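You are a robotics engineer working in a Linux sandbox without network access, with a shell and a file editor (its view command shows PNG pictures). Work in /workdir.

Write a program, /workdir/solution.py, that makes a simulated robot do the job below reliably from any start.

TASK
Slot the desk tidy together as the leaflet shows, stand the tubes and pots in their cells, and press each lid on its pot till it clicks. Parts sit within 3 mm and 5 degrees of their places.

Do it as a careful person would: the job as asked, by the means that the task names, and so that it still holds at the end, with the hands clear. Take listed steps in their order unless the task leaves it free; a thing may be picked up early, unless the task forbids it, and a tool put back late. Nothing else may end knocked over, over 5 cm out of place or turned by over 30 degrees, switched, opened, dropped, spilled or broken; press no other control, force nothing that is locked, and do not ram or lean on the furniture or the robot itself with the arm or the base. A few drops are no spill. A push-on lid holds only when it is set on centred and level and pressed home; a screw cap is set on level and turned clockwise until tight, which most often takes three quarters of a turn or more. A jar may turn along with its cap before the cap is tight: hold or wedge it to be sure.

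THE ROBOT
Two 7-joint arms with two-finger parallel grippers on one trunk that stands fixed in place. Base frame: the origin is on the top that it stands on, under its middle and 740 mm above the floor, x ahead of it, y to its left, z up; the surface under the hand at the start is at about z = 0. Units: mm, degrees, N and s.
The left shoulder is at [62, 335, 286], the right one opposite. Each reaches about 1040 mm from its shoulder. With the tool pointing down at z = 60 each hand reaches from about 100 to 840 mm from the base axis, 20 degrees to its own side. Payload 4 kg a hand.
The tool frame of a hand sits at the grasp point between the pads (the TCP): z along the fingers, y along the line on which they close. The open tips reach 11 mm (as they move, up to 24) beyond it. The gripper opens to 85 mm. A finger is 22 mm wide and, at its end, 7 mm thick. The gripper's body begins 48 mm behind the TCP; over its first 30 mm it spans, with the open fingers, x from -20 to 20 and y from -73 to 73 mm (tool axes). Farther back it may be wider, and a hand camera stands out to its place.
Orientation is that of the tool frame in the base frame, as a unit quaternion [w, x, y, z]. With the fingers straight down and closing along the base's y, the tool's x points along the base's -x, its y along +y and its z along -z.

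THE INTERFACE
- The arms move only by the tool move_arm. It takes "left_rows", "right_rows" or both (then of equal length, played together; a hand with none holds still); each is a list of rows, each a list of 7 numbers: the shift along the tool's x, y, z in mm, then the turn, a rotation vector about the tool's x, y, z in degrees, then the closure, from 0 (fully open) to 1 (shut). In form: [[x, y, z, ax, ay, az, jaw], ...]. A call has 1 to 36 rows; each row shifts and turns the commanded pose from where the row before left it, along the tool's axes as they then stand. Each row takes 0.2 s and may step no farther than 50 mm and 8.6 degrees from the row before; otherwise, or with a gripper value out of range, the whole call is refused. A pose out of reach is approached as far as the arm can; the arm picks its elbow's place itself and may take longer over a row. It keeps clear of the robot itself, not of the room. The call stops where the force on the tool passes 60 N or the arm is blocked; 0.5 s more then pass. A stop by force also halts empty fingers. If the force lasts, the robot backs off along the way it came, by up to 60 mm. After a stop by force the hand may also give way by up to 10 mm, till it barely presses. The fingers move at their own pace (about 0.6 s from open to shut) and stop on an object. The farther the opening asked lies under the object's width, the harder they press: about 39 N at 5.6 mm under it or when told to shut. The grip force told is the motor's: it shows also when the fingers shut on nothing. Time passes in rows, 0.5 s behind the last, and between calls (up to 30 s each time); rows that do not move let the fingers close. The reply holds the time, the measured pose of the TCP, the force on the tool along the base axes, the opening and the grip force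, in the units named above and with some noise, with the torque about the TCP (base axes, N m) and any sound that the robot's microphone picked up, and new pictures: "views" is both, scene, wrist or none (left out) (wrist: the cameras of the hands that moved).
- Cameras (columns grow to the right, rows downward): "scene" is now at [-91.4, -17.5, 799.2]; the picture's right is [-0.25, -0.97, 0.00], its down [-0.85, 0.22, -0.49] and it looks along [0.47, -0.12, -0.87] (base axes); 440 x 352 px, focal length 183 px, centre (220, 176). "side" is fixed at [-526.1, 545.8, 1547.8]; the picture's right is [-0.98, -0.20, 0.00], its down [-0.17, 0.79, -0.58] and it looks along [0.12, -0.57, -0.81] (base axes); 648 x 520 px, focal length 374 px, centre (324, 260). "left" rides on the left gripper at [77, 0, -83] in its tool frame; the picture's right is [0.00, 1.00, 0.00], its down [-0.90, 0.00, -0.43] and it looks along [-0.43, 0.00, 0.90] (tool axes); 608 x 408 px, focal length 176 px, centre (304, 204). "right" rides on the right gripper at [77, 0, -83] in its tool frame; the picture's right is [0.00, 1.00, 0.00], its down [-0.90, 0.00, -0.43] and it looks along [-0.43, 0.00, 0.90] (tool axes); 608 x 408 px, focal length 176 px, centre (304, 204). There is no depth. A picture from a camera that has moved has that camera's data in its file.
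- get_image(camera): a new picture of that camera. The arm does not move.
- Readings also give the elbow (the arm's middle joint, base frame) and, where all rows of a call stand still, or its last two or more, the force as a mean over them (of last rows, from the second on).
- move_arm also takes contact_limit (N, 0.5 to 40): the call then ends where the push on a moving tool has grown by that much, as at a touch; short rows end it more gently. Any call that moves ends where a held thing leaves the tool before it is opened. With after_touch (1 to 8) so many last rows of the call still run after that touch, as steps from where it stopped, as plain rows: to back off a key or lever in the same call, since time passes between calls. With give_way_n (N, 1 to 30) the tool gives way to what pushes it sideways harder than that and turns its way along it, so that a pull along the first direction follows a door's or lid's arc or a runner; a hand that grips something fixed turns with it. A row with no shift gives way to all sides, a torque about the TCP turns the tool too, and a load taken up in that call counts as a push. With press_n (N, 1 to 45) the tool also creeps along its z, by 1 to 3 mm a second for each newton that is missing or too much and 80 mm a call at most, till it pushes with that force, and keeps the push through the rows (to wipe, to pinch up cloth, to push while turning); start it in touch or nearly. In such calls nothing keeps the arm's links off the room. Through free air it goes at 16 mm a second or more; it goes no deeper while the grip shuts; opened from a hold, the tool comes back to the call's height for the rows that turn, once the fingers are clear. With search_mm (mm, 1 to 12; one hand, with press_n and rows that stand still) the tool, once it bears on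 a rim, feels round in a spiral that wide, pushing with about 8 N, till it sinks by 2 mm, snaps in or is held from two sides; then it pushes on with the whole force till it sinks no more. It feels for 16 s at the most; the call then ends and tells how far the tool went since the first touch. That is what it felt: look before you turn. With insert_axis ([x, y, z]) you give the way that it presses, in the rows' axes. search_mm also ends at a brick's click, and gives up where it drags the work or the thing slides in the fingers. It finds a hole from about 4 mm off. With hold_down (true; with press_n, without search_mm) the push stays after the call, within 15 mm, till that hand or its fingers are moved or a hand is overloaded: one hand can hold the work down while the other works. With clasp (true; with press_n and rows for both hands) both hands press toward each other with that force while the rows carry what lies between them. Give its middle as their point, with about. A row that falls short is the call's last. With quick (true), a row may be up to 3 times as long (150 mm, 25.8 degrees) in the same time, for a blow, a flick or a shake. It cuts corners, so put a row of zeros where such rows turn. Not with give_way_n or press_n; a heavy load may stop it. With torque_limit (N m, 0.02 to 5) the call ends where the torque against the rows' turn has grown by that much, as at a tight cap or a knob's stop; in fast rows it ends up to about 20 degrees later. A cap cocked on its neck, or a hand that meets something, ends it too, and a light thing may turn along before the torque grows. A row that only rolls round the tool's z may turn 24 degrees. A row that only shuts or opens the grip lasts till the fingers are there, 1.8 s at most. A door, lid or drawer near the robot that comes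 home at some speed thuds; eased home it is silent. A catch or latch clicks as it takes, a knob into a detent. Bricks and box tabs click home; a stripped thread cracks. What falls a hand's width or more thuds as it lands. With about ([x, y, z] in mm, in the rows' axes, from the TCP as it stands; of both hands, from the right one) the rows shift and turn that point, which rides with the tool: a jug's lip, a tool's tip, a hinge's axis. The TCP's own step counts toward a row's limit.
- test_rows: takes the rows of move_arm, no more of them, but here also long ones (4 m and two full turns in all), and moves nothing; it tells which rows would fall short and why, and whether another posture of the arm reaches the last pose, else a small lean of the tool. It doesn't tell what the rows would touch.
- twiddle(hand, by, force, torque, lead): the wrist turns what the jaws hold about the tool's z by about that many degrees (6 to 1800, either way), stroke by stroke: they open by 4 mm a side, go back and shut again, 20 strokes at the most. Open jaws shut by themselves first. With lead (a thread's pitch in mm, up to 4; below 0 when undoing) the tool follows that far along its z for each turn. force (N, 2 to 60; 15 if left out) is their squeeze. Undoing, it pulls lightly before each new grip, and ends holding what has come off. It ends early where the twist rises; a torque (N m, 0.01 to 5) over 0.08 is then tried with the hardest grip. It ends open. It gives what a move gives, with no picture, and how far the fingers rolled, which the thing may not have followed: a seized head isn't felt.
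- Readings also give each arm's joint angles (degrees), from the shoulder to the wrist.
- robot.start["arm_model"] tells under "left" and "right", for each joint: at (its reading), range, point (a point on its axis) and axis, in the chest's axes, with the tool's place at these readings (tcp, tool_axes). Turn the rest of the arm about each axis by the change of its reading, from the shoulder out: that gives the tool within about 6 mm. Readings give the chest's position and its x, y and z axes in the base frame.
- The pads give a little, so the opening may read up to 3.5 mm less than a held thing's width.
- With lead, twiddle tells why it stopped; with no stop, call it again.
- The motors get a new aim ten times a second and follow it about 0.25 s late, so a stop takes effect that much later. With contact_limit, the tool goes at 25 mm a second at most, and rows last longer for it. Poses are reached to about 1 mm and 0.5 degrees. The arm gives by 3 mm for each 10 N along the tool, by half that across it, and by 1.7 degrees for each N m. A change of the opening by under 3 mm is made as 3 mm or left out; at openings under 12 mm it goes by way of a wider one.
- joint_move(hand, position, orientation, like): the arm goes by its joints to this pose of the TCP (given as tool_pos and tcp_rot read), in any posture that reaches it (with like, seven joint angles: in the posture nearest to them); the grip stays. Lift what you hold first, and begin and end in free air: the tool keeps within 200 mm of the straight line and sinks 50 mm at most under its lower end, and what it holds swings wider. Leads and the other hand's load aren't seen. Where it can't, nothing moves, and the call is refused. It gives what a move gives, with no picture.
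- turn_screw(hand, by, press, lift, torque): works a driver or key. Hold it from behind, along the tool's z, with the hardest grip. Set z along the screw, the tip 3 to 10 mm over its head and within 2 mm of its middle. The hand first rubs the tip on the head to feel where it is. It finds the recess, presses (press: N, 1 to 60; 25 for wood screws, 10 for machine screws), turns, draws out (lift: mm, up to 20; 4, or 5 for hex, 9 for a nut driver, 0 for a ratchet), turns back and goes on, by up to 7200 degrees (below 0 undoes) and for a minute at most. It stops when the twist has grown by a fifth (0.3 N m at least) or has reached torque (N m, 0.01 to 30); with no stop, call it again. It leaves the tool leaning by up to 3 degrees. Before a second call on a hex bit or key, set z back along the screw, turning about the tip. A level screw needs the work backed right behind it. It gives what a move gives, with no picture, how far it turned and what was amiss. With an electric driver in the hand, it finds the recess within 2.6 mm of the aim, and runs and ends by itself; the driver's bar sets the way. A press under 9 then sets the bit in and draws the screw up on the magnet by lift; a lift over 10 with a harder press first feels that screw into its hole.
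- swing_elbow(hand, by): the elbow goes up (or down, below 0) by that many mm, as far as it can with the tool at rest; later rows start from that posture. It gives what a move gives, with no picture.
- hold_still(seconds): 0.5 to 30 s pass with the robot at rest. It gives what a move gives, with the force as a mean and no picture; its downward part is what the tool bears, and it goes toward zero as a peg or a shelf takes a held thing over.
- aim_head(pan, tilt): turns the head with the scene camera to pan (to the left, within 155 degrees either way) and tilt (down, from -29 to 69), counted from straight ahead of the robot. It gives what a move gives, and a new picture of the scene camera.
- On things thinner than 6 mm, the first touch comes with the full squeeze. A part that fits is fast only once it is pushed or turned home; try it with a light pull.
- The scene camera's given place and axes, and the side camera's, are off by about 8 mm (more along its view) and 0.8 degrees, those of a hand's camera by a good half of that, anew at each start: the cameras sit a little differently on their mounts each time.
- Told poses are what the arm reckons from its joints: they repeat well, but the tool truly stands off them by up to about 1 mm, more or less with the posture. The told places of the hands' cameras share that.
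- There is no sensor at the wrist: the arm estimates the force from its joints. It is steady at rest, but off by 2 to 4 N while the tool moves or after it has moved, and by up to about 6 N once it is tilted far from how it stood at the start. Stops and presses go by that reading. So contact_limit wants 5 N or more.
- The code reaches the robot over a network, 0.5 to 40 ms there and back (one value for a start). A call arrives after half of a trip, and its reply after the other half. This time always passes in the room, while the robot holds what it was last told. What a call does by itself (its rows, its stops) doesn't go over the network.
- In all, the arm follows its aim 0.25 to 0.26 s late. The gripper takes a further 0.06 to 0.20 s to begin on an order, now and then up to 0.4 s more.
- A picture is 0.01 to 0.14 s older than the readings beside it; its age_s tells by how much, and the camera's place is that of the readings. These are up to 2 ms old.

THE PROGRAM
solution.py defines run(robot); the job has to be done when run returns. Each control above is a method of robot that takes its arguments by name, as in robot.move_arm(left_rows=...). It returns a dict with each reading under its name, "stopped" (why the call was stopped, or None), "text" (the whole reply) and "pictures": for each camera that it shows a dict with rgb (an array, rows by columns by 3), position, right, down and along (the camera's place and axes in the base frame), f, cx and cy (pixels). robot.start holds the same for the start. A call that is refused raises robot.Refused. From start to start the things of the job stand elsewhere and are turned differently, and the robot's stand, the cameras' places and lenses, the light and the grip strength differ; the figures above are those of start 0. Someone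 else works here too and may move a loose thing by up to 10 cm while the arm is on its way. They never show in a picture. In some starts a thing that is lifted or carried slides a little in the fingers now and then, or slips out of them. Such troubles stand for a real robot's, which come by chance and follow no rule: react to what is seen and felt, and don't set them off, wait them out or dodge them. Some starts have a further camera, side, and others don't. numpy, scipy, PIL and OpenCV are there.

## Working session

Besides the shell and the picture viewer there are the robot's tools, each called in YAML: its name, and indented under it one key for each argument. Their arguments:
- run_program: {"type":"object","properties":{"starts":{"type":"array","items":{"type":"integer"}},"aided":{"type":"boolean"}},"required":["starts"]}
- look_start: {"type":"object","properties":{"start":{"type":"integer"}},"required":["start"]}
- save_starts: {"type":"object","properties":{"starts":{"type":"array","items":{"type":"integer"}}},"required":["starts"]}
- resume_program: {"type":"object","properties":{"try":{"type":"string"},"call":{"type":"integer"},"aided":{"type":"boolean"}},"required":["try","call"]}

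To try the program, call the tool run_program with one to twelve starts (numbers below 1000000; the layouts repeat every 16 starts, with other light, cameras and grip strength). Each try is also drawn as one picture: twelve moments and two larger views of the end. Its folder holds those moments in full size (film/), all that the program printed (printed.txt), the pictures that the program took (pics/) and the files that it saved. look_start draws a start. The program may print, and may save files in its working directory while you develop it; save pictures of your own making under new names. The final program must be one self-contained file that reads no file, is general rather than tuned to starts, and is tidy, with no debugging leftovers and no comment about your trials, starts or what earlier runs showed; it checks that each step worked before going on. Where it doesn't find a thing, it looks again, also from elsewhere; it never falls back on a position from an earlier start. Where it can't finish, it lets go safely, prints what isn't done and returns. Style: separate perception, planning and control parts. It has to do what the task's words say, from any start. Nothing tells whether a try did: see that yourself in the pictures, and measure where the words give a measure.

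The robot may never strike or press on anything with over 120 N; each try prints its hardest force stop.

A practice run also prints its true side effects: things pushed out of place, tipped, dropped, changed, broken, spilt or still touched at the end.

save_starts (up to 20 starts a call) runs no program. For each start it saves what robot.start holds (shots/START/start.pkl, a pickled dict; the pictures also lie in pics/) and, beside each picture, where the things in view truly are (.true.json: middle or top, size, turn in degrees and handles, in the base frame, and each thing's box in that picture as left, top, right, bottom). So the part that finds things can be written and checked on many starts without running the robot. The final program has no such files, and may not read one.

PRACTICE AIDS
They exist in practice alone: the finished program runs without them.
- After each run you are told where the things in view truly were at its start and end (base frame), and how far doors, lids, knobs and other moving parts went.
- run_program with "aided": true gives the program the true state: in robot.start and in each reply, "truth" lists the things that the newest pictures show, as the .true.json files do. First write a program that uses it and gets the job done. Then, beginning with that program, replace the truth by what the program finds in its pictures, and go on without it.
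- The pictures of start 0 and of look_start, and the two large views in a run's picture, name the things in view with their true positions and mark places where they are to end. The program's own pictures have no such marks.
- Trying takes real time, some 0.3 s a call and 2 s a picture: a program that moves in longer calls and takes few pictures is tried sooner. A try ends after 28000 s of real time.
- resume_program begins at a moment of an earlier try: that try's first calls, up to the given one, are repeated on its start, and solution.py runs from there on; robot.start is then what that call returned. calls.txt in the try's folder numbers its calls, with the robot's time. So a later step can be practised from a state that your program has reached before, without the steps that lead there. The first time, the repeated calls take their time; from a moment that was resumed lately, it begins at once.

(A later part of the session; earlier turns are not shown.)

```bash
cd /workdir; dev/lg.sh 023_start75 | cut -c1-210 | awk '/PART tall/{exit} 1' | grep -vE 'swing|found' | head -130
```

```text
41 v7 calibrated [2.9 0.8 8.6] [-0.1 0 -0.2] s0.98 n2488 fl0 [308.8 -53.5 1.1] berr[0.6 1.2] 0.2
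92 v15 calibrated [0.1 4.7 4.6] [0.5 0.7 -0.3] s0.99 n2489 fl0 [308.5 -53.3 2.3] berr[0.8 1.4] 0.0
92 v15 rack [353.7 163.4 0] -90.2 s0.63 n1113 fl248
92 v15 rack [469.7 -49.5 0] 0.0 s0.63 n1682 fl651
92 v15 PART sloping panel 1 left 14 [0 0 46.3] 0 0.0 0.0
107 v16 confirm s0.71 n120 fl39 own s0.71 n12 fl12 err[-1.2 1.1 0.5] tilt0
115 v17 confirm s0.56 n153 fl30 own s0.64 n21 fl21 err[-0.2 1.1 0.5] tilt0
117 v17 grip [353.7 212.5 52.3] F[-0.7 1.6 2] op4.0 
122 v19 track s0.95 n326 fl0 moved [0 0.8] berr[0.8 0.6] 0.1 held err[0.8 0.6 0.6] tilt4
125 v20 track s0.98 n285 fl0 moved [-0.5 0.3] berr[1.3 0.3] 0.0 held err[0.3 0.6 0.2] tilt4
133 v21 seated [-0.2 2 -2.9] 0.0 [305.5 30.9 52.7] F[-0.9 -0.7 4.3] op4.0 held err[0 1.3 1.1] tilt0
141 v22 track s0.91 n315 fl6 moved [-1.2 0.6] berr[1.1 1.1] -0.3 
141 v22 inspect sloping panel 1 s0.82 n14 fl14 [0.9 0] TRUE[-0.1 0.4 0.5] tilt0
141 v22 PART sloping panel 2 left 14 [0 0 46.3] 0 0.0 0.0
143 v23 confirm s0.62 n90 fl4 own s0.71 n12 fl12 err[-0.6 1.3 0.5] tilt0
151 v24 confirm s0.65 n167 fl5 own s0.85 n28 fl28 err[-0.1 1.1 0.5] tilt0
153 v24 grip [353.2 180 51.8] F[0.2 -3.3 1.1] op4.0 
158 v26 track s0.97 n291 fl12 moved [1.1 0.2] berr[0 0.9] -0.4 held err[0 1.3 0.3] tilt4
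161 v27 track s0.93 n191 fl0 moved [-0.8 0.5] berr[0.9 0.3] -0.5 held err[0.4 1.4 -0.2] tilt4
171 v28 seated [-0.2 1.7 1] 2.5 [309 -25 56] F[-1.9 -0.3 2.2] op4.0 SLIP[0 -0.8 0 2.7 0 -0] held err[1.1 1.3 0.2] tilt3
171 v28 retry [309 -25 56] F[-1.9 -0.3 2.2] op4.0 
175 v29 track s0.97 n298 fl12 moved [-0.2 1.4] berr[0.3 0.4] -0.1 SLIP[0 -1.5 -0.7 2.5 0 -0] held err[0.2 2.1 1.4] tilt4
178 v30 track s0.93 n202 fl0 moved [-0.5 0.5] berr[0.8 -0.1] -0.2 SLIP[0 -1.9 -1.2 2.2 0 -0] held err[0.5 2.9 0.9] tilt4
185 v31 seated [0 6.6 1.4] 3.3 [316.2 -24.3 56.6] F[-0.1 -0.7 2.7] op4.0 SLIP[0 -1.8 -0.2 5.5 0 -0] held err[0.7 1.5 0.8] tilt3
185 v31 retry [316.2 -24.3 56.6] F[-0.1 -0.7 2.7] op4.0 
190 v32 track s0.94 n284 fl13 moved [-0.1 0.8] berr[0.4 -0.4] -0.1 SLIP[0 -2.5 -0.9 5.3 0 -0] held err[0.8 2.6 1.5] tilt4
192 v33 track s0.92 n202 fl0 moved [-0.6 0] berr[0.9 -0.5] -0.2 SLIP[0 -2.5 -0.9 5.3 0 -0] held err[0.1 2.5 0.7] tilt4
202 v34 seated [0.7 4.6 1.2] 2.8 [317.4 -25.1 56.8] F[0.7 -0.1 2.2] op4.0 SLIP[0 -3.3 -0.9 8 0 -0] held err[0.9 3.3 0.9] tilt3
202 v34 retry [317.4 -25.1 56.8] F[0.7 -0.1 2.2] op4.0 
206 v35 track s0.90 n275 fl11 moved [0.1 -0.1] berr[0.3 0.7] -0.2 SLIP[0 -2.6 -0.2 8.2 0 -0] held err[1.1 2.1 0.3] tilt3
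209 v36 track s0.94 n205 fl0 moved [-0.5 0.2] berr[0.8 0.4] -0.2 SLIP[0 -3.3 -0.9 8 0 -0] held err[0.5 3.2 1] tilt3
218 v37 seated [-1 4.9 5.9] 0.1 [318.7 -23.3 60.6] F[0.9 -1.7 0.3] op4.0 SLIP[0 -2.4 0.1 8 0 -0] held err[0.6 2.4 -0.7] tilt0
218 v37 retry [318.7 -23.3 60.6] F[0.9 -1.7 0.3] op4.0 
222 v38 track s0.91 n276 fl9 moved [0 1.3] berr[0.3 0.4] 0.3 SLIP[0 -3.3 -0.9 7.8 0 -0] held err[0.5 3.5 0.9] tilt4
225 v39 track s0.93 n203 fl0 moved [-0.6 -0.2] berr[0.9 0.6] 0.1 SLIP[0 -2.8 -4.9 5.3 0 -0] held err[0.5 3.7 2.1] tilt6
234 v40 seated [3.4 9.1 6] 0.1 [322.8 -27.6 64] F[-0.9 -2.7 0.8] op4.0 SLIP[0 -0.7 -2.9 5.3 0 -0] held err[0.4 1.5 0.2] tilt0
234 v40 retry [322.8 -27.6 64] F[-0.9 -2.7 0.8] op4.0 
238 v41 track s0.90 n277 fl10 moved [0 -0.1] berr[0.3 0.6] 0.2 SLIP[0 -0.7 -2.9 5.3 0 -0] held err[0.2 1 0.4] tilt4
241 v42 track s0.91 n203 fl0 moved [-0.4 0.3] berr[0.8 0.3] 0.2 SLIP[0 -1.2 -3.4 5 0 -0] held err[0.3 2.2 0.2] tilt4
247 v42 retry [312.6 -22.1 67.7] F[-0.5 0 1.1] op4.0 TOUCH
274 v45 checked s0.83 n175 fl18 err[0.1 0.4 0.1] tilt5 guess err[0 1.2 0] tilt5 moved [-0.6 0.3 -0] [-0.6 0.8 0.4]
276 v46 track s0.95 n288 fl9 moved [-0.3 0.1] berr[0.6 0.5] 0.1 held err[1.1 0.4 -0.1] tilt4
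278 v47 track s0.92 n203 fl0 moved [-0.2 0.2] berr[0.8 0.3] 0.1 held err[0.4 0.3 -0.3] tilt4
288 v48 seated [0.1 -0.4 0.2] 1.4 [313.5 -24.4 59.4] F[-2.8 -1.3 3.2] op4.0 SLIP[0 -2.1 -1.2 1.5 0 0] held err[0.6 2.1 1] tilt2
296 v49 track s0.93 n289 fl18 moved [-0.6 0.3] berr[1.2 1.2] 0.4 
296 v49 inspect sloping panel 2 s0.76 n13 fl13 [0.5 0] TRUE[-0.1 -0.5 3.5] tilt3
296 v49 PART sloping panel 3 left 14 [0 0 46.3] 0 0.0 0.0
299 v50 confirm s0.62 n90 fl1 own s0.71 n12 fl12 err[-0.6 1 0.5] tilt0
306 v51 confirm s0.54 n135 fl2 own s0.79 n26 fl26 err[-0.3 0.9 0.5] tilt0
308 v51 grip [354.4 145.7 52.6] F[-0.7 -2.4 1.7] op4.0 
313 v53 track s0.88 n229 fl17 moved [0.8 0.5] berr[0.4 0.6] 0.3 held err[0.7 1.3 0.7] tilt4
316 v54 track s0.84 n141 fl3 moved [-0.5 0.3] berr[0.8 0.3] 0.2 held err[0 1.1 0.5] tilt4
325 v55 seated [0.7 2 4] 0.2 [318 -81.3 59.9] F[0.1 -0.3 1.6] op4.0 held err[0.8 1.4 0.2] tilt0
325 v55 retry [318 -81.3 59.9] F[0.1 -0.3 1.6] op4.0 
329 v56 track s0.92 n236 fl20 moved [0.4 1.2] berr[0 0.5] 0.2 held err[0.6 0.4 0.5] tilt4
332 v57 track s0.82 n139 fl1 moved [-0.8 0.3] berr[0.8 0.2] -0.0 held err[0.3 0.8 0.1] tilt4
338 v58 seated [0.1 3.8 3.2] 1.3 [321.1 -80.7 59.3] F[-0.2 -1.7 2.2] op4.0 SLIP[0 -0.7 -0.3 1.5 0 -0] held err[0.3 1.1 1] tilt2
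338 v58 retry [321.1 -80.7 59.3] F[-0.2 -1.7 2.2] op4.0 
342 v59 track s0.86 n222 fl23 moved [0.2 2.2] berr[-0.1 0.3] -0.3 SLIP[0 -0.7 -0.3 1.5 0 -0] held err[0.1 1.4 1.1] tilt4
345 v60 track s0.85 n145 fl5 moved [-0.9 0.9] berr[0.8 -0.6] -0.4 SLIP[0 -0.7 -0.3 1.5 0 -0] held err[1 0.7 0.7] tilt4
351 v60 retry [320.3 -82.8 65.3] F[0.7 -0.6 3.1] op4.0 TOUCH
354 v61 track s0.88 n220 fl23 moved [-0.2 0.1] berr[0.1 0.1] -0.5 SLIP[0 -1 -0.5 1.5 0 -0] held err[0.6 1.9 1] tilt4
357 v62 track s0.87 n150 fl9 moved [-0.5 0.4] berr[0.6 -0.4] -0.3 SLIP[0 -0.5 0 1.8 0 -0] held err[0.7 0.6 -0.1] tilt4
366 v63 seated [-1.3 3.4 5] 0.6 [324.9 -79.3 61.1] F[-2.8 -0.9 0.5] op4.0 SLIP[0 -0.7 -0.3 1.5 0 -0] held err[0.7 1.6 0.2] tilt1
366 v63 retry [324.9 -79.3 61.1] F[-2.8 -0.9 0.5] op4.0 
370 v64 track s0.86 n223 fl23 moved [0.2 2.5] berr[0.1 0.5] -0.0 SLIP[0 -0.7 -0.3 1.5 0 -0] held err[0.1 1.4 0.5] tilt3
373 v65 track s0.85 n143 fl6 moved [-0.6 0.2] berr[0.8 0.3] 0.0 SLIP[0 -0.7 -0.3 1.5 0 -0] held err[0.9 1 1] tilt3
380 v66 seated [3 6.9 5] 0.3 [331.1 -83.1 61.1] F[0.8 -0.4 2] op4.0 SLIP[0 -0.7 -0.3 1.3 0 -0] held err[0.9 1.3 1.2] tilt0
380 v66 retry [331.1 -83.1 61.1] F[0.8 -0.4 2] op4.0 
384 v67 track s0.82 n209 fl20 moved [0.1 -0] berr[0 0.5] -0.1 SLIP[0 -0.7 -0.3 1.3 0 -0] held err[0.2 1.8 0.9] tilt4
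386 v68 track s0.87 n148 fl8 moved [-0.6 0.4] berr[0.6 0.1] 0.0 SLIP[0 -0.7 -0.3 1.3 0 -0] held err[-0.1 1.1 1.1] tilt4
393 v69 seated [-3.5 6.8 5.2] 0.2 [330.2 -76.8 61.1] F[1.1 0 1.2] op4.0 SLIP[0 -0.5 0 1.3 0 -0] held err[0.2 0.9 1] tilt0
393 v69 retry [330.2 -76.8 61.1] F[1.1 0 1.2] op4.0 
421 v72 checked s0.82 n173 fl16 err[0.8 0.7 -0.1] tilt2 guess err[0.6 1.4 0.8] tilt2 moved [-0.7 0.7 0.9] [0 0.6 0]
423 v73 track s0.91 n224 fl23 moved [0.1 -0.5] berr[-0.1 1] -0.2 held err[0.2 0.9 -0.1] tilt3
426 v74 track s0.84 n142 fl2 moved [-0.8 0.7] berr[0.6 0.1] 0.0 held err[0.4 0.9 -0.5] tilt4
434 v75 seated [-0.5 2 -2.3] 0.1 [324.8 -80.5 52.9] F[-0.1 1.8 5.1] op4.0 held err[0.5 0.8 0.5] tilt0
442 v76 track s0.90 n247 fl37 moved [-0.5 0.7] berr[0.5 1.1] -0.3 
442 v76 inspect sloping panel 3 s0.88 n15 fl15 [0.1 0] TRUE[0.1 1 0.5] tilt0
442 v76 PART sloping panel 4 left 7 [0 0 46.3] 0 0.0 0.0
445 v77 confirm s0.53 n90 fl12 own s0.65 n11 fl11 err[-0.5 1.5 0.5] tilt0
449 v78 confirm s0.55 n163 fl24 own s0.70 n23 fl23 err[-0.3 1.3 0.5] tilt0
451 v78 grip [354.3 111.4 52] F[0.3 0.7 2.1] op4.0 
454 v79 ! ow 4 (left hand): the held thing left the tool; the commanded pose is now the measured one [] [353.9 111.3 181.3] [44 17 9 113 -3 51 -33]
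454 v79 DROPPED [353.9 111.3 181.3] F[1.2 -0.7 -0.2] op0.0 ow 4 (left hand): the held thing left the tool; the commanded pose is now the measured one
479 v84 track s0.77 n798 fl96 moved [-0.1 0.7] berr[0.6 0.4] -0.3 
479 v84 searched sloping panel 4 0.32 [353.7 111 6] 1 err[0.4 1.3 0.5] tilt0
479 v84 PART sloping panel 4 left 7 [0 0 46.3] 0 0.0 0.0
491 v85 confirm s0.53 n91 fl7 own s0.65 n11 fl11 err[-0.7 1.1 0.5] tilt0
496 v86 confirm s0.55 n163 fl22 own s0.73 n24 fl24 err[-0.5 1.3 0.5] tilt0
498 v86 grip [353.8 111 52.6] F[1.3 -0.3 1.7] op4.0 
503 v88 track s0.87 n181 fl29 moved [1.1 -0.2] berr[-0.6 0.6] -0.4 held err[0.5 0.8 0.5] tilt4
506 v89 track s0.88 n110 fl25 moved [-0.2 0.3] berr[-0.4 0.3] -0.4 held err[0.4 0.5 -0.1] tilt4
515 v90 seated [0.4 2.1 3.5] 0.2 [329.8 -137.5 59.4] F[0.1 0.2 1.4] op4.0 held err[0.6 1.1 -0.3] tilt0
515 v90 retry [329.8 -137.5 59.4] F[0.1 0.2 1.4] op4.0 
520 v91 track s0.89 n185 fl31 moved [0.7 0.8] berr[-0.2 0.7] 0.1 held err[0.9 1 0.5] tilt4
522 v92 track s0.78 n97 fl20 moved [0 0.4] berr[-0.2 0.3] 0.2 held err[0.4 0.3 0] tilt4
532 v93 seated [-0.2 4.3 -2.5] 0.2 [333.8 -137.3 53.4] F[1.2 0.5 4] op4.0 held err[0.7 0.1 0.7] tilt0
540 v94 track s0.91 n200 fl48 moved [-0.1 2] berr[0.2 1.6] -0.8 
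540 v94 inspect sloping panel 4 s0.82 n14 fl14 [-0.1 0] TRUE[0.4 0.6 0.5] tilt0
542 v95 track s0.91 n176 fl42 moved [-1.2 0.6] berr[1.4 1.1] -0.5 
542 v95 inspect sloping panel 1 s0.82 n14 fl14 [0.8 0] TRUE[0.5 -1.7 0.5] tilt0
544 v96 track s0.93 n183 fl50 moved [0.8 -0.2] berr[0.6 1.3] -0.6 
544 v96 inspect sloping panel 2 s0.76 n13 fl13 [0.2 0] TRUE[-0.2 -0.5 0.5] tilt0
546 v97 track s0.96 n202 fl59 moved [0.2 0.1] berr[0.4 1.2] -0.7 
546 v97 inspect sloping panel 3 s0.88 n15 fl15 [-0.1 -0] TRUE[0.2 0.5 0.5] tilt0
548 v98 track s0.92 n204 fl50 moved [0.3 -0.3] berr[0.2 1.5] -0.7 
548 v98 inspect sloping panel 4 s0.88 n15 fl15 [-0.1 0] TRUE[0.4 0.6 0.5] tilt0
```

```bash
cd /workdir; cat > dev/a.py <<'EOF'
import glob,re,os
for d in sorted(glob.glob('/workdir/runs/0*_start*')):
    if int(os.path.basename(d)[:3])<13 or not os.path.exists(d+'/log.txt'): continue
    L=open(d+'/log.txt').read().split('\n'); num=lambda l:[[float(y) for y in x.split()] for x in re.findall(r'\[([-\d. e]*)\]',l)]
    cal=[num(l) for l in L if 'calibrated' in l]
    if len(cal)<2: continue
    part=None; S=[]; R=0; ex=False
    for l in L:
        if 'PART' in l: part=l.split('PART ')[1]; 
        if 'DROPPED' in l: ex=True
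        if part and part.startswith('sloping') and not ex:
            if 'seated' in l: n=num(l); S.append(f"{part.split()[3][0]}{n[0][1]:+.0f}/{n[0][2]:+.1f}")
            if 'retry' in l: R+=1; S.append('X')
    print(os.path.basename(d)[:3],d.split('start')[1],'z',cal[0][2][2],cal[1][2][2],'mz',cal[0][0][2],cal[1][0][2],' '.join(S)[:90])
EOF
python3 dev/a.py
```

```text
013 33 z 0.8 0.9 mz 3.5 -8.9 l+2/+0.3 l+2/+0.2 l+2/+0.1 l+2/+0.1
013 34 z 0.2 1.7 mz -2.5 1.6 X r+3/-0.7 r+2/-0.7 r+2/-0.7 r-2/-0.7
013 35 z -1.4 -0.6 mz -3.2 -10.1 l+2/+1.5 l+2/+1.6 l+2/+1.4 X X l+2/+1.5
013 39 z -0.3 -0.3 mz -0.8 -3.9 l+2/+1.6 l+2/+1.6 l+2/+1.4 l+2/+1.9
014 40 z -0.3 -0.2 mz -6.8 -4.6 l+2/+0.3 l+2/+0.1 l+2/+0.2 r+2/-0.1
014 41 z -0.1 -0.6 mz -2.2 4.8 l+2/+0.4 l+2/+0.5 l-2/+0.5 l-2/+0.5
014 42 z -0.0 0.2 mz -6.7 7.6 l+2/-0.0 l+2/-0.5 l+0/+0.2 l-0/-0.2
014 43 z 0.6 0.2 mz 6.3 3.3 l+1/+0.6 l+1/-0.6 l+1/+0.6
015 44 z -1.2 0.6 mz -0.3 1.9 
015 45 z 0.0 0.6 mz 0.4 11.9 
015 46 z -0.0 0.5 mz -7.3 -0.2 
015 47 z 1.1 0.1 mz -0.9 -3.7 
015 48 z -0.4 0.7 mz 6.4 8.0 l+2/-0.4 l-2/-0.8
015 49 z 0.5 0.6 mz -6.6 -2.3 l+2/-0.7 l+2/-0.6
015 50 z -0.4 1.5 mz -3.1 -9.3 X r+2/-1.1 r+3/+2.6 X r+1/-1.3
015 51 z 0.4 -0.7 mz 0.4 -1.2 
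017 56 z -0.8 0.2 mz -1.9 -0.7 
017 57 z 0.0 -0.2 mz 0.6 0.2 
017 58 z 1.1 0.1 mz 6.1 -9.2 
017 59 z 0.4 -0.8 mz 3.7 1.2 
018 20 z 2.1 0.8 mz 7.2 7.9 l+2/-0.8 l+2/-1.1
018 43 z 0.4 -0.1 mz 6.5 3.5 l+2/-0.0 l+2/-0.0 l+1/-0.3 l+2/-0.2
018 52 z 1.3 -0.2 mz -2.0 -1.6 l+2/+0.7 l+2/+0.4 l+1/+0.0 l+2/+0.3
018 59 z 0.1 -0.2 mz 3.9 0.5 l+2/+0.3 l+2/+0.4 l+2/+0.7 l+2/+0.4
019 60 z -0.3 -0.3 mz -4.9 -4.3 
019 61 z -0.4 -0.1 mz 0.6 -10.7 
019 62 z -0.3 0.2 mz 2.0 2.3 
019 63 z 0.8 -0.8 mz 2.6 2.0 
020 60 z -1.2 -0.6 mz -4.1 -4.0 
020 61 z -0.7 0.2 mz 0.9 -11.0 
020 62 z 0.6 -0.4 mz 1.3 2.9 
020 63 z 0.1 -0.6 mz 3.3 1.9 
021 64 z -1.7 -0.2 mz 10.8 5.1 l+2/+0.1 l+2/-0.2 l+2/+0.3 l+2/-0.3
021 65 z -1.5 2.0 mz 2.2 1.7 l+2/-2.0 l+2/-2.1 l+1/+0.5 X l+5/+6.0 X l+4/-2.1 l+2/-1.7
021 66 z -0.5 0.9 mz 6.4 -3.4 r+2/-0.7 r+2/-1.0 r+3/-0.7 X r+4/-1.7
021 67 z -0.8 -0.8 mz 1.3 2.3 l+2/+0.9 l+2/+0.9 l+2/+0.8 l+2/+0.7
022 68 z 0.5 0.0 mz -0.7 -0.8 l+2/+0.3 l+2/-0.2 l+2/+0.1 l+2/-0.4
022 69 z -0.5 -0.6 mz 3.9 4.7 l+2/+0.4 l+2/+0.7 l+2/+0.7 l+2/+0.5
022 70 z -1.0 0.3 mz 5.2 11.2 l+2/-0.5 l+1/-1.4 l+2/-0.8 l+2/-0.5
022 71 z -0.5 -1.1 mz 5.9 -9.4 r+2/+1.1 r-2/+1.1 r-2/+1.3 r+2/+1.0
023 72 z -0.8 -0.8 mz 0.7 -0.3 r-2/+1.1 r-2/+0.9 r+2/+0.5 r+2/+0.6
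023 73 z -1.7 -0.4 mz -8.5 -4.9 l+2/+0.4 l+2/+0.4 l+2/+0.4 l-3/+0.4
023 74 z -0.1 -0.5 mz 9.8 2.3 l+3/+0.3 l+1/+0.4 l+0/+1.5 l-0/+0.6
023 75 z 1.1 2.3 mz 8.6 4.6 l+2/-2.9 l+2/+1.0 X l+7/+1.4 X l+5/+1.2 X l+5/+5.9 X l+9/+6.0 X X l-0/+0.2 l+2/+4.0 X l+4/
```

```bash
cd /workdir; dev/lg.sh 023_start74 | cut -c1-200 | awk '$1>=895 && $1<=1060' | grep -vE 'track|swing'; echo; dev/lg.sh 023_start75 | cut -c1-200 | awk '$1>=1170 && $1<=1275' | grep -vE 'track|swing'
```

```text
900 v138 searched red pot 0.76 [169.7 -33.7 21.2] 90 err[-1.1 0.3 -0.3] tilt90
900 v138 PINCH red pot right 36 [169.6 18.3 31.4] lean30 w44.0 to0
918 v138 pinching [169.6 18.3 30.8] F[-0.8 -0.4 -1] op55.2 off [0 0 -0.6]
920 v138 pinched [169.6 18.2 30.7] F[-0.8 -0.6 -1] op41.5 off [0 -0.1 -0.7]
937 v138 set down [328.3 -299.8 52.5] F[-1 0 2.1] op41.5 TOUCH [328.3 -299.6 52.1]
966 v143 searched red pot 0.84 [334.3 -306.8 0] 0 err[-0.3 -0.2 0] tilt0
966 v143 PART red pot right 19 [0 0 72.6] 0 60.0 270.0
970 v144 confirm red pot 0.85 [334.6 -306.9] err[-0.6 -0.1 0] tilt0
975 v145 confirm red pot 0.00 [382 -243.6] err[38 -57.4 0] tilt0
975 v145 missed [334.2 -307.1 72] F[-1.6 -2 -0.9] op58.1 
1000 v150 searched red pot 0.85 [420.7 -300.8 0] 0 err[-0.7 -0.2 0] tilt0
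1021 v155 searched red pot 0.86 [420.7 -300.5 0] 0 err[-0.7 -0.5 0] tilt0
1021 v155 PART red pot right 16 [0 0 72.6] 0 70.0 270.0
1025 v156 confirm red pot 0.87 [420.9 -300.5] err[-0.9 -0.5 0] tilt0
1030 v157 confirm red pot 0.82 [421 -300.2] err[-1 -0.8 0] tilt0
1032 v157 grip [420.6 -299.9 72.3] F[-0.5 -0.4 0.6] op43.2 
1048 v160 seated [-0.7 0.7 0.1] 0.2 [304.7 70.5 86.9] F[-0.5 -0.6 -3] op43.2 held err[0.3 0.6 0.4] tilt0
1055 v161 inspect red pot s1.00 n96 fl0 [-0.5 -0.6] TRUE[1 -0.1 0] tilt0
1055 v161 PART orange pot right 24 [0 0 72.6] 0 140.0 310.0

1174 v188 shifted [291.6 -1.1 86.6] F[-0.6 0.4 1.2] op43.3 [0.7 -1.5 0]
1181 v189 inspect red pot s1.00 n96 fl0 [1 0.4] TRUE[1.7 -0.5 0] tilt0
1181 v189 PART orange pot left 21 [0 0 72.6] 0 160.0 310.0
1186 v190 confirm orange pot 0.72 [162.9 -166.3] err[1.1 -0.7 0] tilt0
1191 v191 confirm orange pot 0.83 [120.2 -105.1] err[2.8 -1.9 0] tilt0
1191 v191 missed [163.5 -166.6 72.7] F[-0.5 1 1.9] op58.0 
1221 v196 searched orange pot 0.61 [121.6 -106.2 0] 0 err[1.4 -0.8 0] tilt0
1259 v201 searched orange pot 0.62 [122 -106.6 0] 0 err[1 -0.4 0] tilt0
1259 v201 PART orange pot left 21 [0 0 72.6] 0 200.0 310.0
1264 v202 confirm orange pot 0.73 [121.5 -106.8] err[1.5 -0.2 0] tilt0
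1270 v203 confirm orange pot 0.64 [121 -106.8] err[2 -0.2 0] tilt0
1272 v203 grip [121.1 -106.6 72.2] F[-0.1 0.2 1.6] op42.8 
1273 v203 EVENT drop orange pot 3 [121.2 -106.9 234]
1273 v203 DROPPED [121.2 -106.9 234] F[0.8 1.8 0.5] op52.5 
```

```bash
cd /workdir/dev; cat > a.py <<'EOF'
from ed import *
# 1 base height
sub('25','''    slack = np.array([5.0, 5.0, 8.0, 1.0, 1.0, 1.0, 50.0, 50.0, 0.1, 30.0, 1.0])
''','''    slack = np.array([5.0, 5.0, 8.0, 1.0, 1.0, 1.0, 50.0, 50.0, 30.0, 1.0])
''')
sub('25','base.nudged([*values[6:9], 0.0, 0.0, values[9]])','base.at_height(0.0) @ level(*values[6:8], 0.0, values[8])')
sub('25','''+ values[10] * (match''','''+ values[9] * (match''')
sub('25','values = np.zeros(11)','values = np.zeros(len(slack))')
sub('25','''from views of the bare base."""''','''from views of the bare base.

    The last of the unknowns is how far the bright edges seem to have spread."""''')
# 2 racks
cut('26','def find_rack(','    bodies = [block','''def find_rack(views, rack, base):
    """The full rack's pose by its outline against the mat, which hardly tells its front from its back."""
''')
cut('26','    place = max(fits, key=Fit.share).pose','def fit_standing_panel','''    return max(fits, key=Fit.share).pose


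def fit_rack_both_ways(views, rack, place):
    """The full rack fitted either way round; the way that shows more of its panels' tops comes first."""
    fits = [fit_rack(views, rack, spun(place, spin), rack.panels) for spin in (0.0, 180.0)]
    return sorted(fits, key=lambda fit: -fit.count(FLUTES))


''')
cut('50','    def locate_rack(','    def locate_tidy','''    def locate_rack(self, rack, views):
        """Enters a rack and its panels in the scene, once a close look has left no doubt which way round it stands."""
        for distance in (240.0, 280.0, 320.0):
            place = find_rack(views, rack, self.scene.base)
            self.use_for(place.pos)
            views = self.overview(place.pos, distance)
            fit, other_way = fit_rack_both_ways(views, rack, place)
            note('rack', rack, fit, other_way)
            if fit.count(FLUTES) > max(40.0, 1.3 * other_way.count(FLUTES)) and fit.share() > 0.3:
                self.scene.racks[rack] = fit.pose
                self.scene.loose.update({panel: self.scene.seat(panel) for panel in rack.panels})
                return
            views += self.overview(MEETING_PLACE * [1, 1, 0], 380.0)
        raise Stuck(f"the {rack.name} was not found")

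''')
sub('50','''        views, close_views = [], []
''','''        views = []
''')
sub('50','close_views += self.set_camera_true(own)','self.set_camera_true(own)')
sub('50','self.locate_rack(rack, views, close_views)','self.locate_rack(rack, views)')
sub('50','''how the camera sits on the hand.  Returns those views."""''','''how the camera sits on the hand."""''')
sub('50','                    return close_views\n','                    return\n')
sub('/workdir/dev/rec.py',"round(a[1].pose.yaw,1),_fit(a[1]))","round(a[1].pose.yaw,1),_fit(a[1]),'other',_fit(a[2]))")
# 3 reach
sub('35','tool.at_height(max(tool.pos[2], LOOKING_HEIGHT + 60.0))','tool.at_height(max(tool.pos[2], CARRYING_HEIGHT))')
sub('35','SWINGING_HEIGHT = TALLEST + 100.0\n','SWINGING_HEIGHT = TALLEST + 100.0\nCARRYING_HEIGHT = TALLEST + 135.0\n')
# 4 pinch
sub('50','''        self.reach(pinch.tool, way_out)
''','''        if not self.reach(pinch.tool, way_out) and np.linalg.norm(arm.pose.pos - pinch.tool.pos) > 3.0:
            arm.move(pinch.tool, 4.0, contact_limit=8.0)
''')
# 5 letting go
sub('50','''            with contextlib.suppress(Stuck, Dropped):
                if self.hold:
                    self.set_down(self.stands.get(self.hold.part, self.hold.pose(self.arm.pose).at_height(0.0)))
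''','''            with contextlib.suppress(Stuck, Dropped):
                if self.hold and self.hold.part in self.stands:
                    self.set_down(self.stands[self.hold.part])
            if self.hold:
                arm.move(arm.aim.at_height(0.0), 5.0, contact_limit=8.0)
                self.withdraw(self.hold.opening + 9.0)
''')
# 6 lids on pots
sub('26','''    taken = [pose for other, pose in scene.poses(but=[part]).items() if not isinstance(other, Panel)]''',
'''    taken = [pose for other, pose in scene.poses(but=[part]).items()
             if not isinstance(other, Panel) and pose.pos[2] + other.height > z + 5.0]''')
sub('50','''        grounds = [] if isinstance(part, Panel) else [(Area(*TABLE), 0.0), (around(place, 150.0), BASE_TOP)]
''','''        grounds = [] if isinstance(part, Panel) else [(Area(*TABLE), 0.0), (around(place, 150.0), BASE_TOP)]
        if isinstance(part, Lid):
            grounds.append((around(place, 150.0), BASE_TOP + part.pot.height - PLUG / 3))
''')
EOF
python3 a.py; cat > b.py <<'EOF'
from dd import *
for c in cases([(23,74)])+cases([(22,s) for s in range(68,72)])+cases([(23,75)]):
    if not isinstance(c.part,Lid) or len(c.views)<2: continue
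    s=find_round(c.views,c.part,around(c.place,150.),c.scene,BASE_TOP+62-2)
    print(c.run,c.n,c.part.name,c.place,round(s.sureness,2),s.pose and s.pose.pos,c.truth and (c.truth['centre'],c.truth['tilt']))
EOF
python3 b.py
```

```text
Still running in the background as job /tmp/bash_jobs.1000/93a53f4594cc (pid 8602).
```

```bash
cd /workdir/dev; cat /tmp/bash_jobs.1000/93a53f4594cc/stdout /tmp/bash_jobs.1000/93a53f4594cc/stderr | tail; grep -c fit_rack_both_ways src/*.py; cat > b.py <<'EOF'
from dd import *
run=(int(sys.argv[1]),int(sys.argv[2]))
for c in cases([run]):
    if not isinstance(c.part,Lid) or len(c.views)<2: continue
    s=find_round(c.views,c.part,around(c.place,150.),c.scene,BASE_TOP+62-2)
    print(c.run,c.n,c.part.name,c.place,round(s.sureness,2),s.pose and s.pose.pos,c.truth and (c.truth['centre'],c.truth['tilt']),flush=True)
EOF
for a in "23 74" "22 68" "22 69" "22 70" "22 71"; do timeout 100 python3 b.py $a; done
```

```text
bash: line 329:  8607 Killed                     python3 b.py
src/00_head.py:0
src/05_robot.py:0
src/10_kit.py:0
src/20_view.py:0
src/22_search.py:0
src/25_base.py:0
src/26_parts.py:1
src/27_fallen.py:0
src/28_held.py:0
src/35_plan.py:0
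src/40_arm.py:0
src/50_job.py:1
(23, 74) 200 red pot lid [198.4 110.4   0. ] 0.04 [262.81  94.33  75.  ] ([200.0, 107.0, 13.0], 0)
(23, 74) 213 orange pot lid [304.7  14.1   0. ] 0.53 [317.15 -13.26  75.  ] ([317.0, -14.0, 90.0], 0)
(23, 74) 216 orange pot lid [  80. -416.    0.] 0.02 [ 144.95 -510.95   75.  ] ([317.0, -14.0, 90.0], 0)
(23, 74) 223 yellow pot lid [476.4 229.6   0. ] 0.02 [403.6  346.29  75.  ] None
(23, 74) 235 orange pot lid [304.7  14.1   0. ] 0.53 [319.51   3.81  75.  ] ([320.0, 4.0, 90.0], 0)
(23, 74) 238 orange pot lid [112. 264.   0.] 0.01 [226.5  296.24  75.  ] ([320.0, 4.0, 90.0], 0)
(23, 74) 243 orange pot lid [220. -60.   0.] 0.47 [320.67   3.74  75.  ] ([320.0, 4.0, 90.0], 0)
(23, 74) 247 orange pot lid [ 136. -504.    0.] 0.05 [  71.21 -632.78   75.  ] ([320.0, 4.0, 90.0], 0)
(23, 74) 252 orange pot lid [440. -60.   0.] 0.51 [320.16   4.6   75.  ] ([320.0, 4.0, 90.0], 0)
(23, 74) 255 orange pot lid [ 128. -432.    0.] 0.01 [ 138.01 -516.37   75.  ] ([320.0, 4.0, 90.0], 0)
(23, 74) 260 orange pot lid [220. 180.   0.] 0.03 [340.17 123.51  75.  ] ([320.0, 4.0, 90.0], 0)
(23, 74) 265 orange pot lid [228.03 302.2    0.  ] 0.12 [335.27 148.05  75.  ] ([320.0, 4.0, 90.0], 0)
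(23, 74) 270 orange pot lid [440. 180.   0.] 0.04 [398.68  57.38  75.  ] ([320.0, 4.0, 90.0], 0)
(23, 74) 275 orange pot lid [359.97 110.88   0.  ] 0.51 [319.69   4.05  75.  ] ([320.0, 4.0, 90.0], 0)
(23, 74) 279 orange pot lid [ 220. -300.    0.] 0.01 [ 261.02 -281.63   75.  ] ([320.0, 4.0, 90.0], 0)
(23, 74) 284 orange pot lid [ 440. -300.    0.] 0.0 [ 528.95 -245.74   75.  ] ([320.0, 4.0, 90.0], 0)
(23, 74) 288 orange pot lid [ 112. -504.    0.] 0.12 [  79.19 -629.25   75.  ] ([320.0, 4.0, 90.0], 0)
(22, 68) 143 red pot lid [160. 185.   0.] 0.0 [263.38 281.75  75.  ] ([145.0, 198.0, 13.0], 0)
(22, 68) 154 red pot lid [145.1 197.    0. ] 0.0 [285.86  62.61  75.  ] ([146.0, 197.0, 13.0], 0)
(22, 68) 165 red pot lid [147.1 196.5   0. ] 0.0 [183.45  79.88  75.  ] ([147.0, 197.0, 13.0], 0)
(22, 68) 176 red pot lid [146.  196.1   0. ] 0.0 [286.57  63.42  75.  ] ([146.0, 197.0, 13.0], 0)
(22, 68) 187 red pot lid [146.2 197.5   0. ] 0.0 [287.99  63.44  75.  ] ([146.0, 197.0, 13.0], 0)
(22, 68) 194 orange pot lid [327.3  83.1   0. ] 0.09 [213.08   9.23  75.  ] ([328.0, 82.0, 13.0], 0)
(22, 68) 206 yellow pot lid [506.66 273.27   0.  ] 0.01 [454.47 385.82  75.  ] None
(22, 68) 213 yellow pot lid [506.1 274.9   0. ] 0.02 [411.15 364.13  75.  ] None
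(22, 68) 224 red pot lid [146.49 196.41   0.  ] 0.0 [195.68  63.2   75.  ] ([146.0, 197.0, 13.0], 0)
(22, 68) 235 red pot lid [146.3 196.7   0. ] 0.0 [184.02  79.38  75.  ] ([145.0, 196.0, 13.0], 0)
(22, 68) 246 red pot lid [145.1 194.9   0. ] 0.0 [183.97  77.4   75.  ] ([145.0, 195.0, 13.0], 0)
(22, 68) 257 red pot lid [145.7 194.3   0. ] 0.0 [183.06  77.84  75.  ] ([146.0, 195.0, 13.0], 0)
(22, 68) 268 red pot lid [145.3 193.9   0. ] 0.0 [181.96  79.35  75.  ] ([146.0, 195.0, 13.0], 0)
(22, 68) 279 red pot lid [146.4 193.7   0. ] 0.0 [182.1   80.11  75.  ] ([146.0, 193.0, 13.0], 0)
(22, 69) 161 red pot lid [226.3  28.7   0. ] 0.03 [235.74 -58.57  75.  ] ([220.0, 45.0, 13.0], 0)
(22, 69) 172 red pot lid [218.8  43.8   0. ] 0.02 [236.95 -47.41  75.  ] ([219.0, 45.0, 13.0], 0)
(22, 69) 183 red pot lid [218.7  44.3   0. ] 0.03 [236.78 -47.71  75.  ] ([219.0, 46.0, 13.0], 0)
(22, 69) 194 red pot lid [217.6  45.    0. ] 0.02 [236.72 -48.47  75.  ] ([219.0, 45.0, 13.0], 0)
(22, 69) 205 red pot lid [219.2  44.8   0. ] 0.02 [233.87 -59.63  75.  ] ([220.0, 45.0, 13.0], 0)
(22, 69) 212 orange pot lid [573.5 228.2   0. ] 0.02 [520.   232.77  75.  ] ([576.0, 228.0, 13.0], 0)
(22, 69) 225 yellow pot lid [498.9 197.2   0. ] 0.01 [433.09 198.97  75.  ] None
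(22, 69) 235 red pot lid [220.12  45.08   0.  ] 0.01 [233.7  -55.49  75.  ] ([220.0, 45.0, 13.0], 0)
(22, 69) 246 red pot lid [220.5  44.6   0. ] 0.0 [322.9  162.64  75.  ] ([220.0, 45.0, 13.0], 0)
(22, 69) 257 red pot lid [219.1  44.8   0. ] 0.01 [240.48 -16.71  75.  ] ([219.0, 45.0, 13.0], 0)
(22, 69) 268 red pot lid [218.3  44.    0. ] 0.02 [233.41   9.06  75.  ] ([219.0, 45.0, 13.0], 0)
(22, 69) 279 red pot lid [218.9  44.7   0. ] 0.01 [235.88 -19.47  75.  ] ([218.0, 46.0, 13.0], 0)
(22, 69) 290 red pot lid [218.2  45.7   0. ] 0.0 [265.64 -26.49  75.  ] ([219.0, 46.0, 13.0], 0)
(22, 70) 138 red pot lid [ 68.4 133.5   0. ] 0.0 [47.92 83.05 75.  ] ([34.0, 144.0, 13.0], 0)
(22, 70) 150 orange pot lid [252.7  -7.4   0. ] 0.12 [254.4   -4.09  75.  ] ([254.0, -6.0, 88.0], 23)
(22, 70) 154 orange pot lid [168. 280.   0.] 0.03 [296.41 198.96  75.  ] ([254.0, -6.0, 88.0], 23)
(22, 70) 161 yellow pot lid [383.9  96.2   0. ] 0.02 [280.41  31.99  75.  ] None
(22, 70) 172 yellow pot lid [383.5 101.    0. ] 0.02 [254.2   -5.16  75.  ] None
(22, 70) 183 yellow pot lid [383.5  98.9   0. ] 0.01 [254.22  -5.19  75.  ] None
(22, 70) 194 yellow pot lid [384.3  99.    0. ] 0.01 [254.83  -5.21  75.  ] None
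(22, 70) 205 yellow pot lid [385.8  98.8   0. ] 0.01 [254.8   -4.72  75.  ] None
(22, 70) 210 orange pot lid [252.7  -7.4   0. ] 0.23 [254.59  -4.47  75.  ] ([255.0, -6.0, 88.0], 21)
(22, 70) 215 orange pot lid [168. 240.   0.] 0.02 [288.4  266.83  75.  ] ([255.0, -6.0, 88.0], 21)
(22, 70) 220 orange pot lid [220. -60.   0.] 0.09 [254.48  -3.46  75.  ] ([255.0, -6.0, 88.0], 21)
(22, 70) 225 orange pot lid [ 72. -32.   0.] 0.03 [144.69  66.93  75.  ] ([255.0, -6.0, 88.0], 21)
(22, 70) 230 orange pot lid [220. 180.   0.] 0.03 [319.31 229.99  75.  ] ([255.0, -6.0, 88.0], 21)
(22, 70) 235 orange pot lid [ 581.41 -119.38    0.  ] 0.01 [ 591.25 -235.87   75.  ] ([255.0, -6.0, 88.0], 21)
(22, 70) 240 orange pot lid [440. -60.   0.] 0.01 [341.72  51.78  75.  ] ([255.0, -6.0, 88.0], 21)
(22, 70) 242 orange pot lid [ 112. -384.    0.] 0.04 [   2.9  -480.37   75.  ] ([255.0, -6.0, 88.0], 21)
(22, 70) 247 orange pot lid [440. 180.   0.] 0.03 [378.33 229.79  75.  ] ([255.0, -6.0, 88.0], 21)
(22, 70) 250 orange pot lid [120. 264.   0.] 0.03 [205.62 248.93  75.  ] ([255.0, -6.0, 88.0], 21)
(22, 70) 254 orange pot lid [ 220. -300.    0.] 0.01 [ 295.37 -283.64   75.  ] ([255.0, -6.0, 88.0], 21)
(22, 70) 256 orange pot lid [ 112. -392.    0.] 0.02 [   2.98 -489.4    75.  ] ([255.0, -6.0, 88.0], 21)
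(22, 70) 261 orange pot lid [ 440. -300.    0.] 0.01 [ 501.32 -159.73   75.  ] ([255.0, -6.0, 88.0], 21)
(22, 70) 265 orange pot lid [ -32. -512.    0.] 0.04 [ -41.38 -577.43   75.  ] ([255.0, -6.0, 88.0], 21)
(22, 71) 20 yellow pot lid [127.5  249.34   0.  ] 0.01 [252.48 189.81  75.  ] None
```

```bash
cd /workdir; cat > dev/short.py <<'EOF'


def _short_do(self):
    self.survey()
    self.do_step(SLOPING)
Job.do=_short_do
EOF
dev/build.sh dev/rec.py dev/short.py
```

```text
2674 solution.py
```

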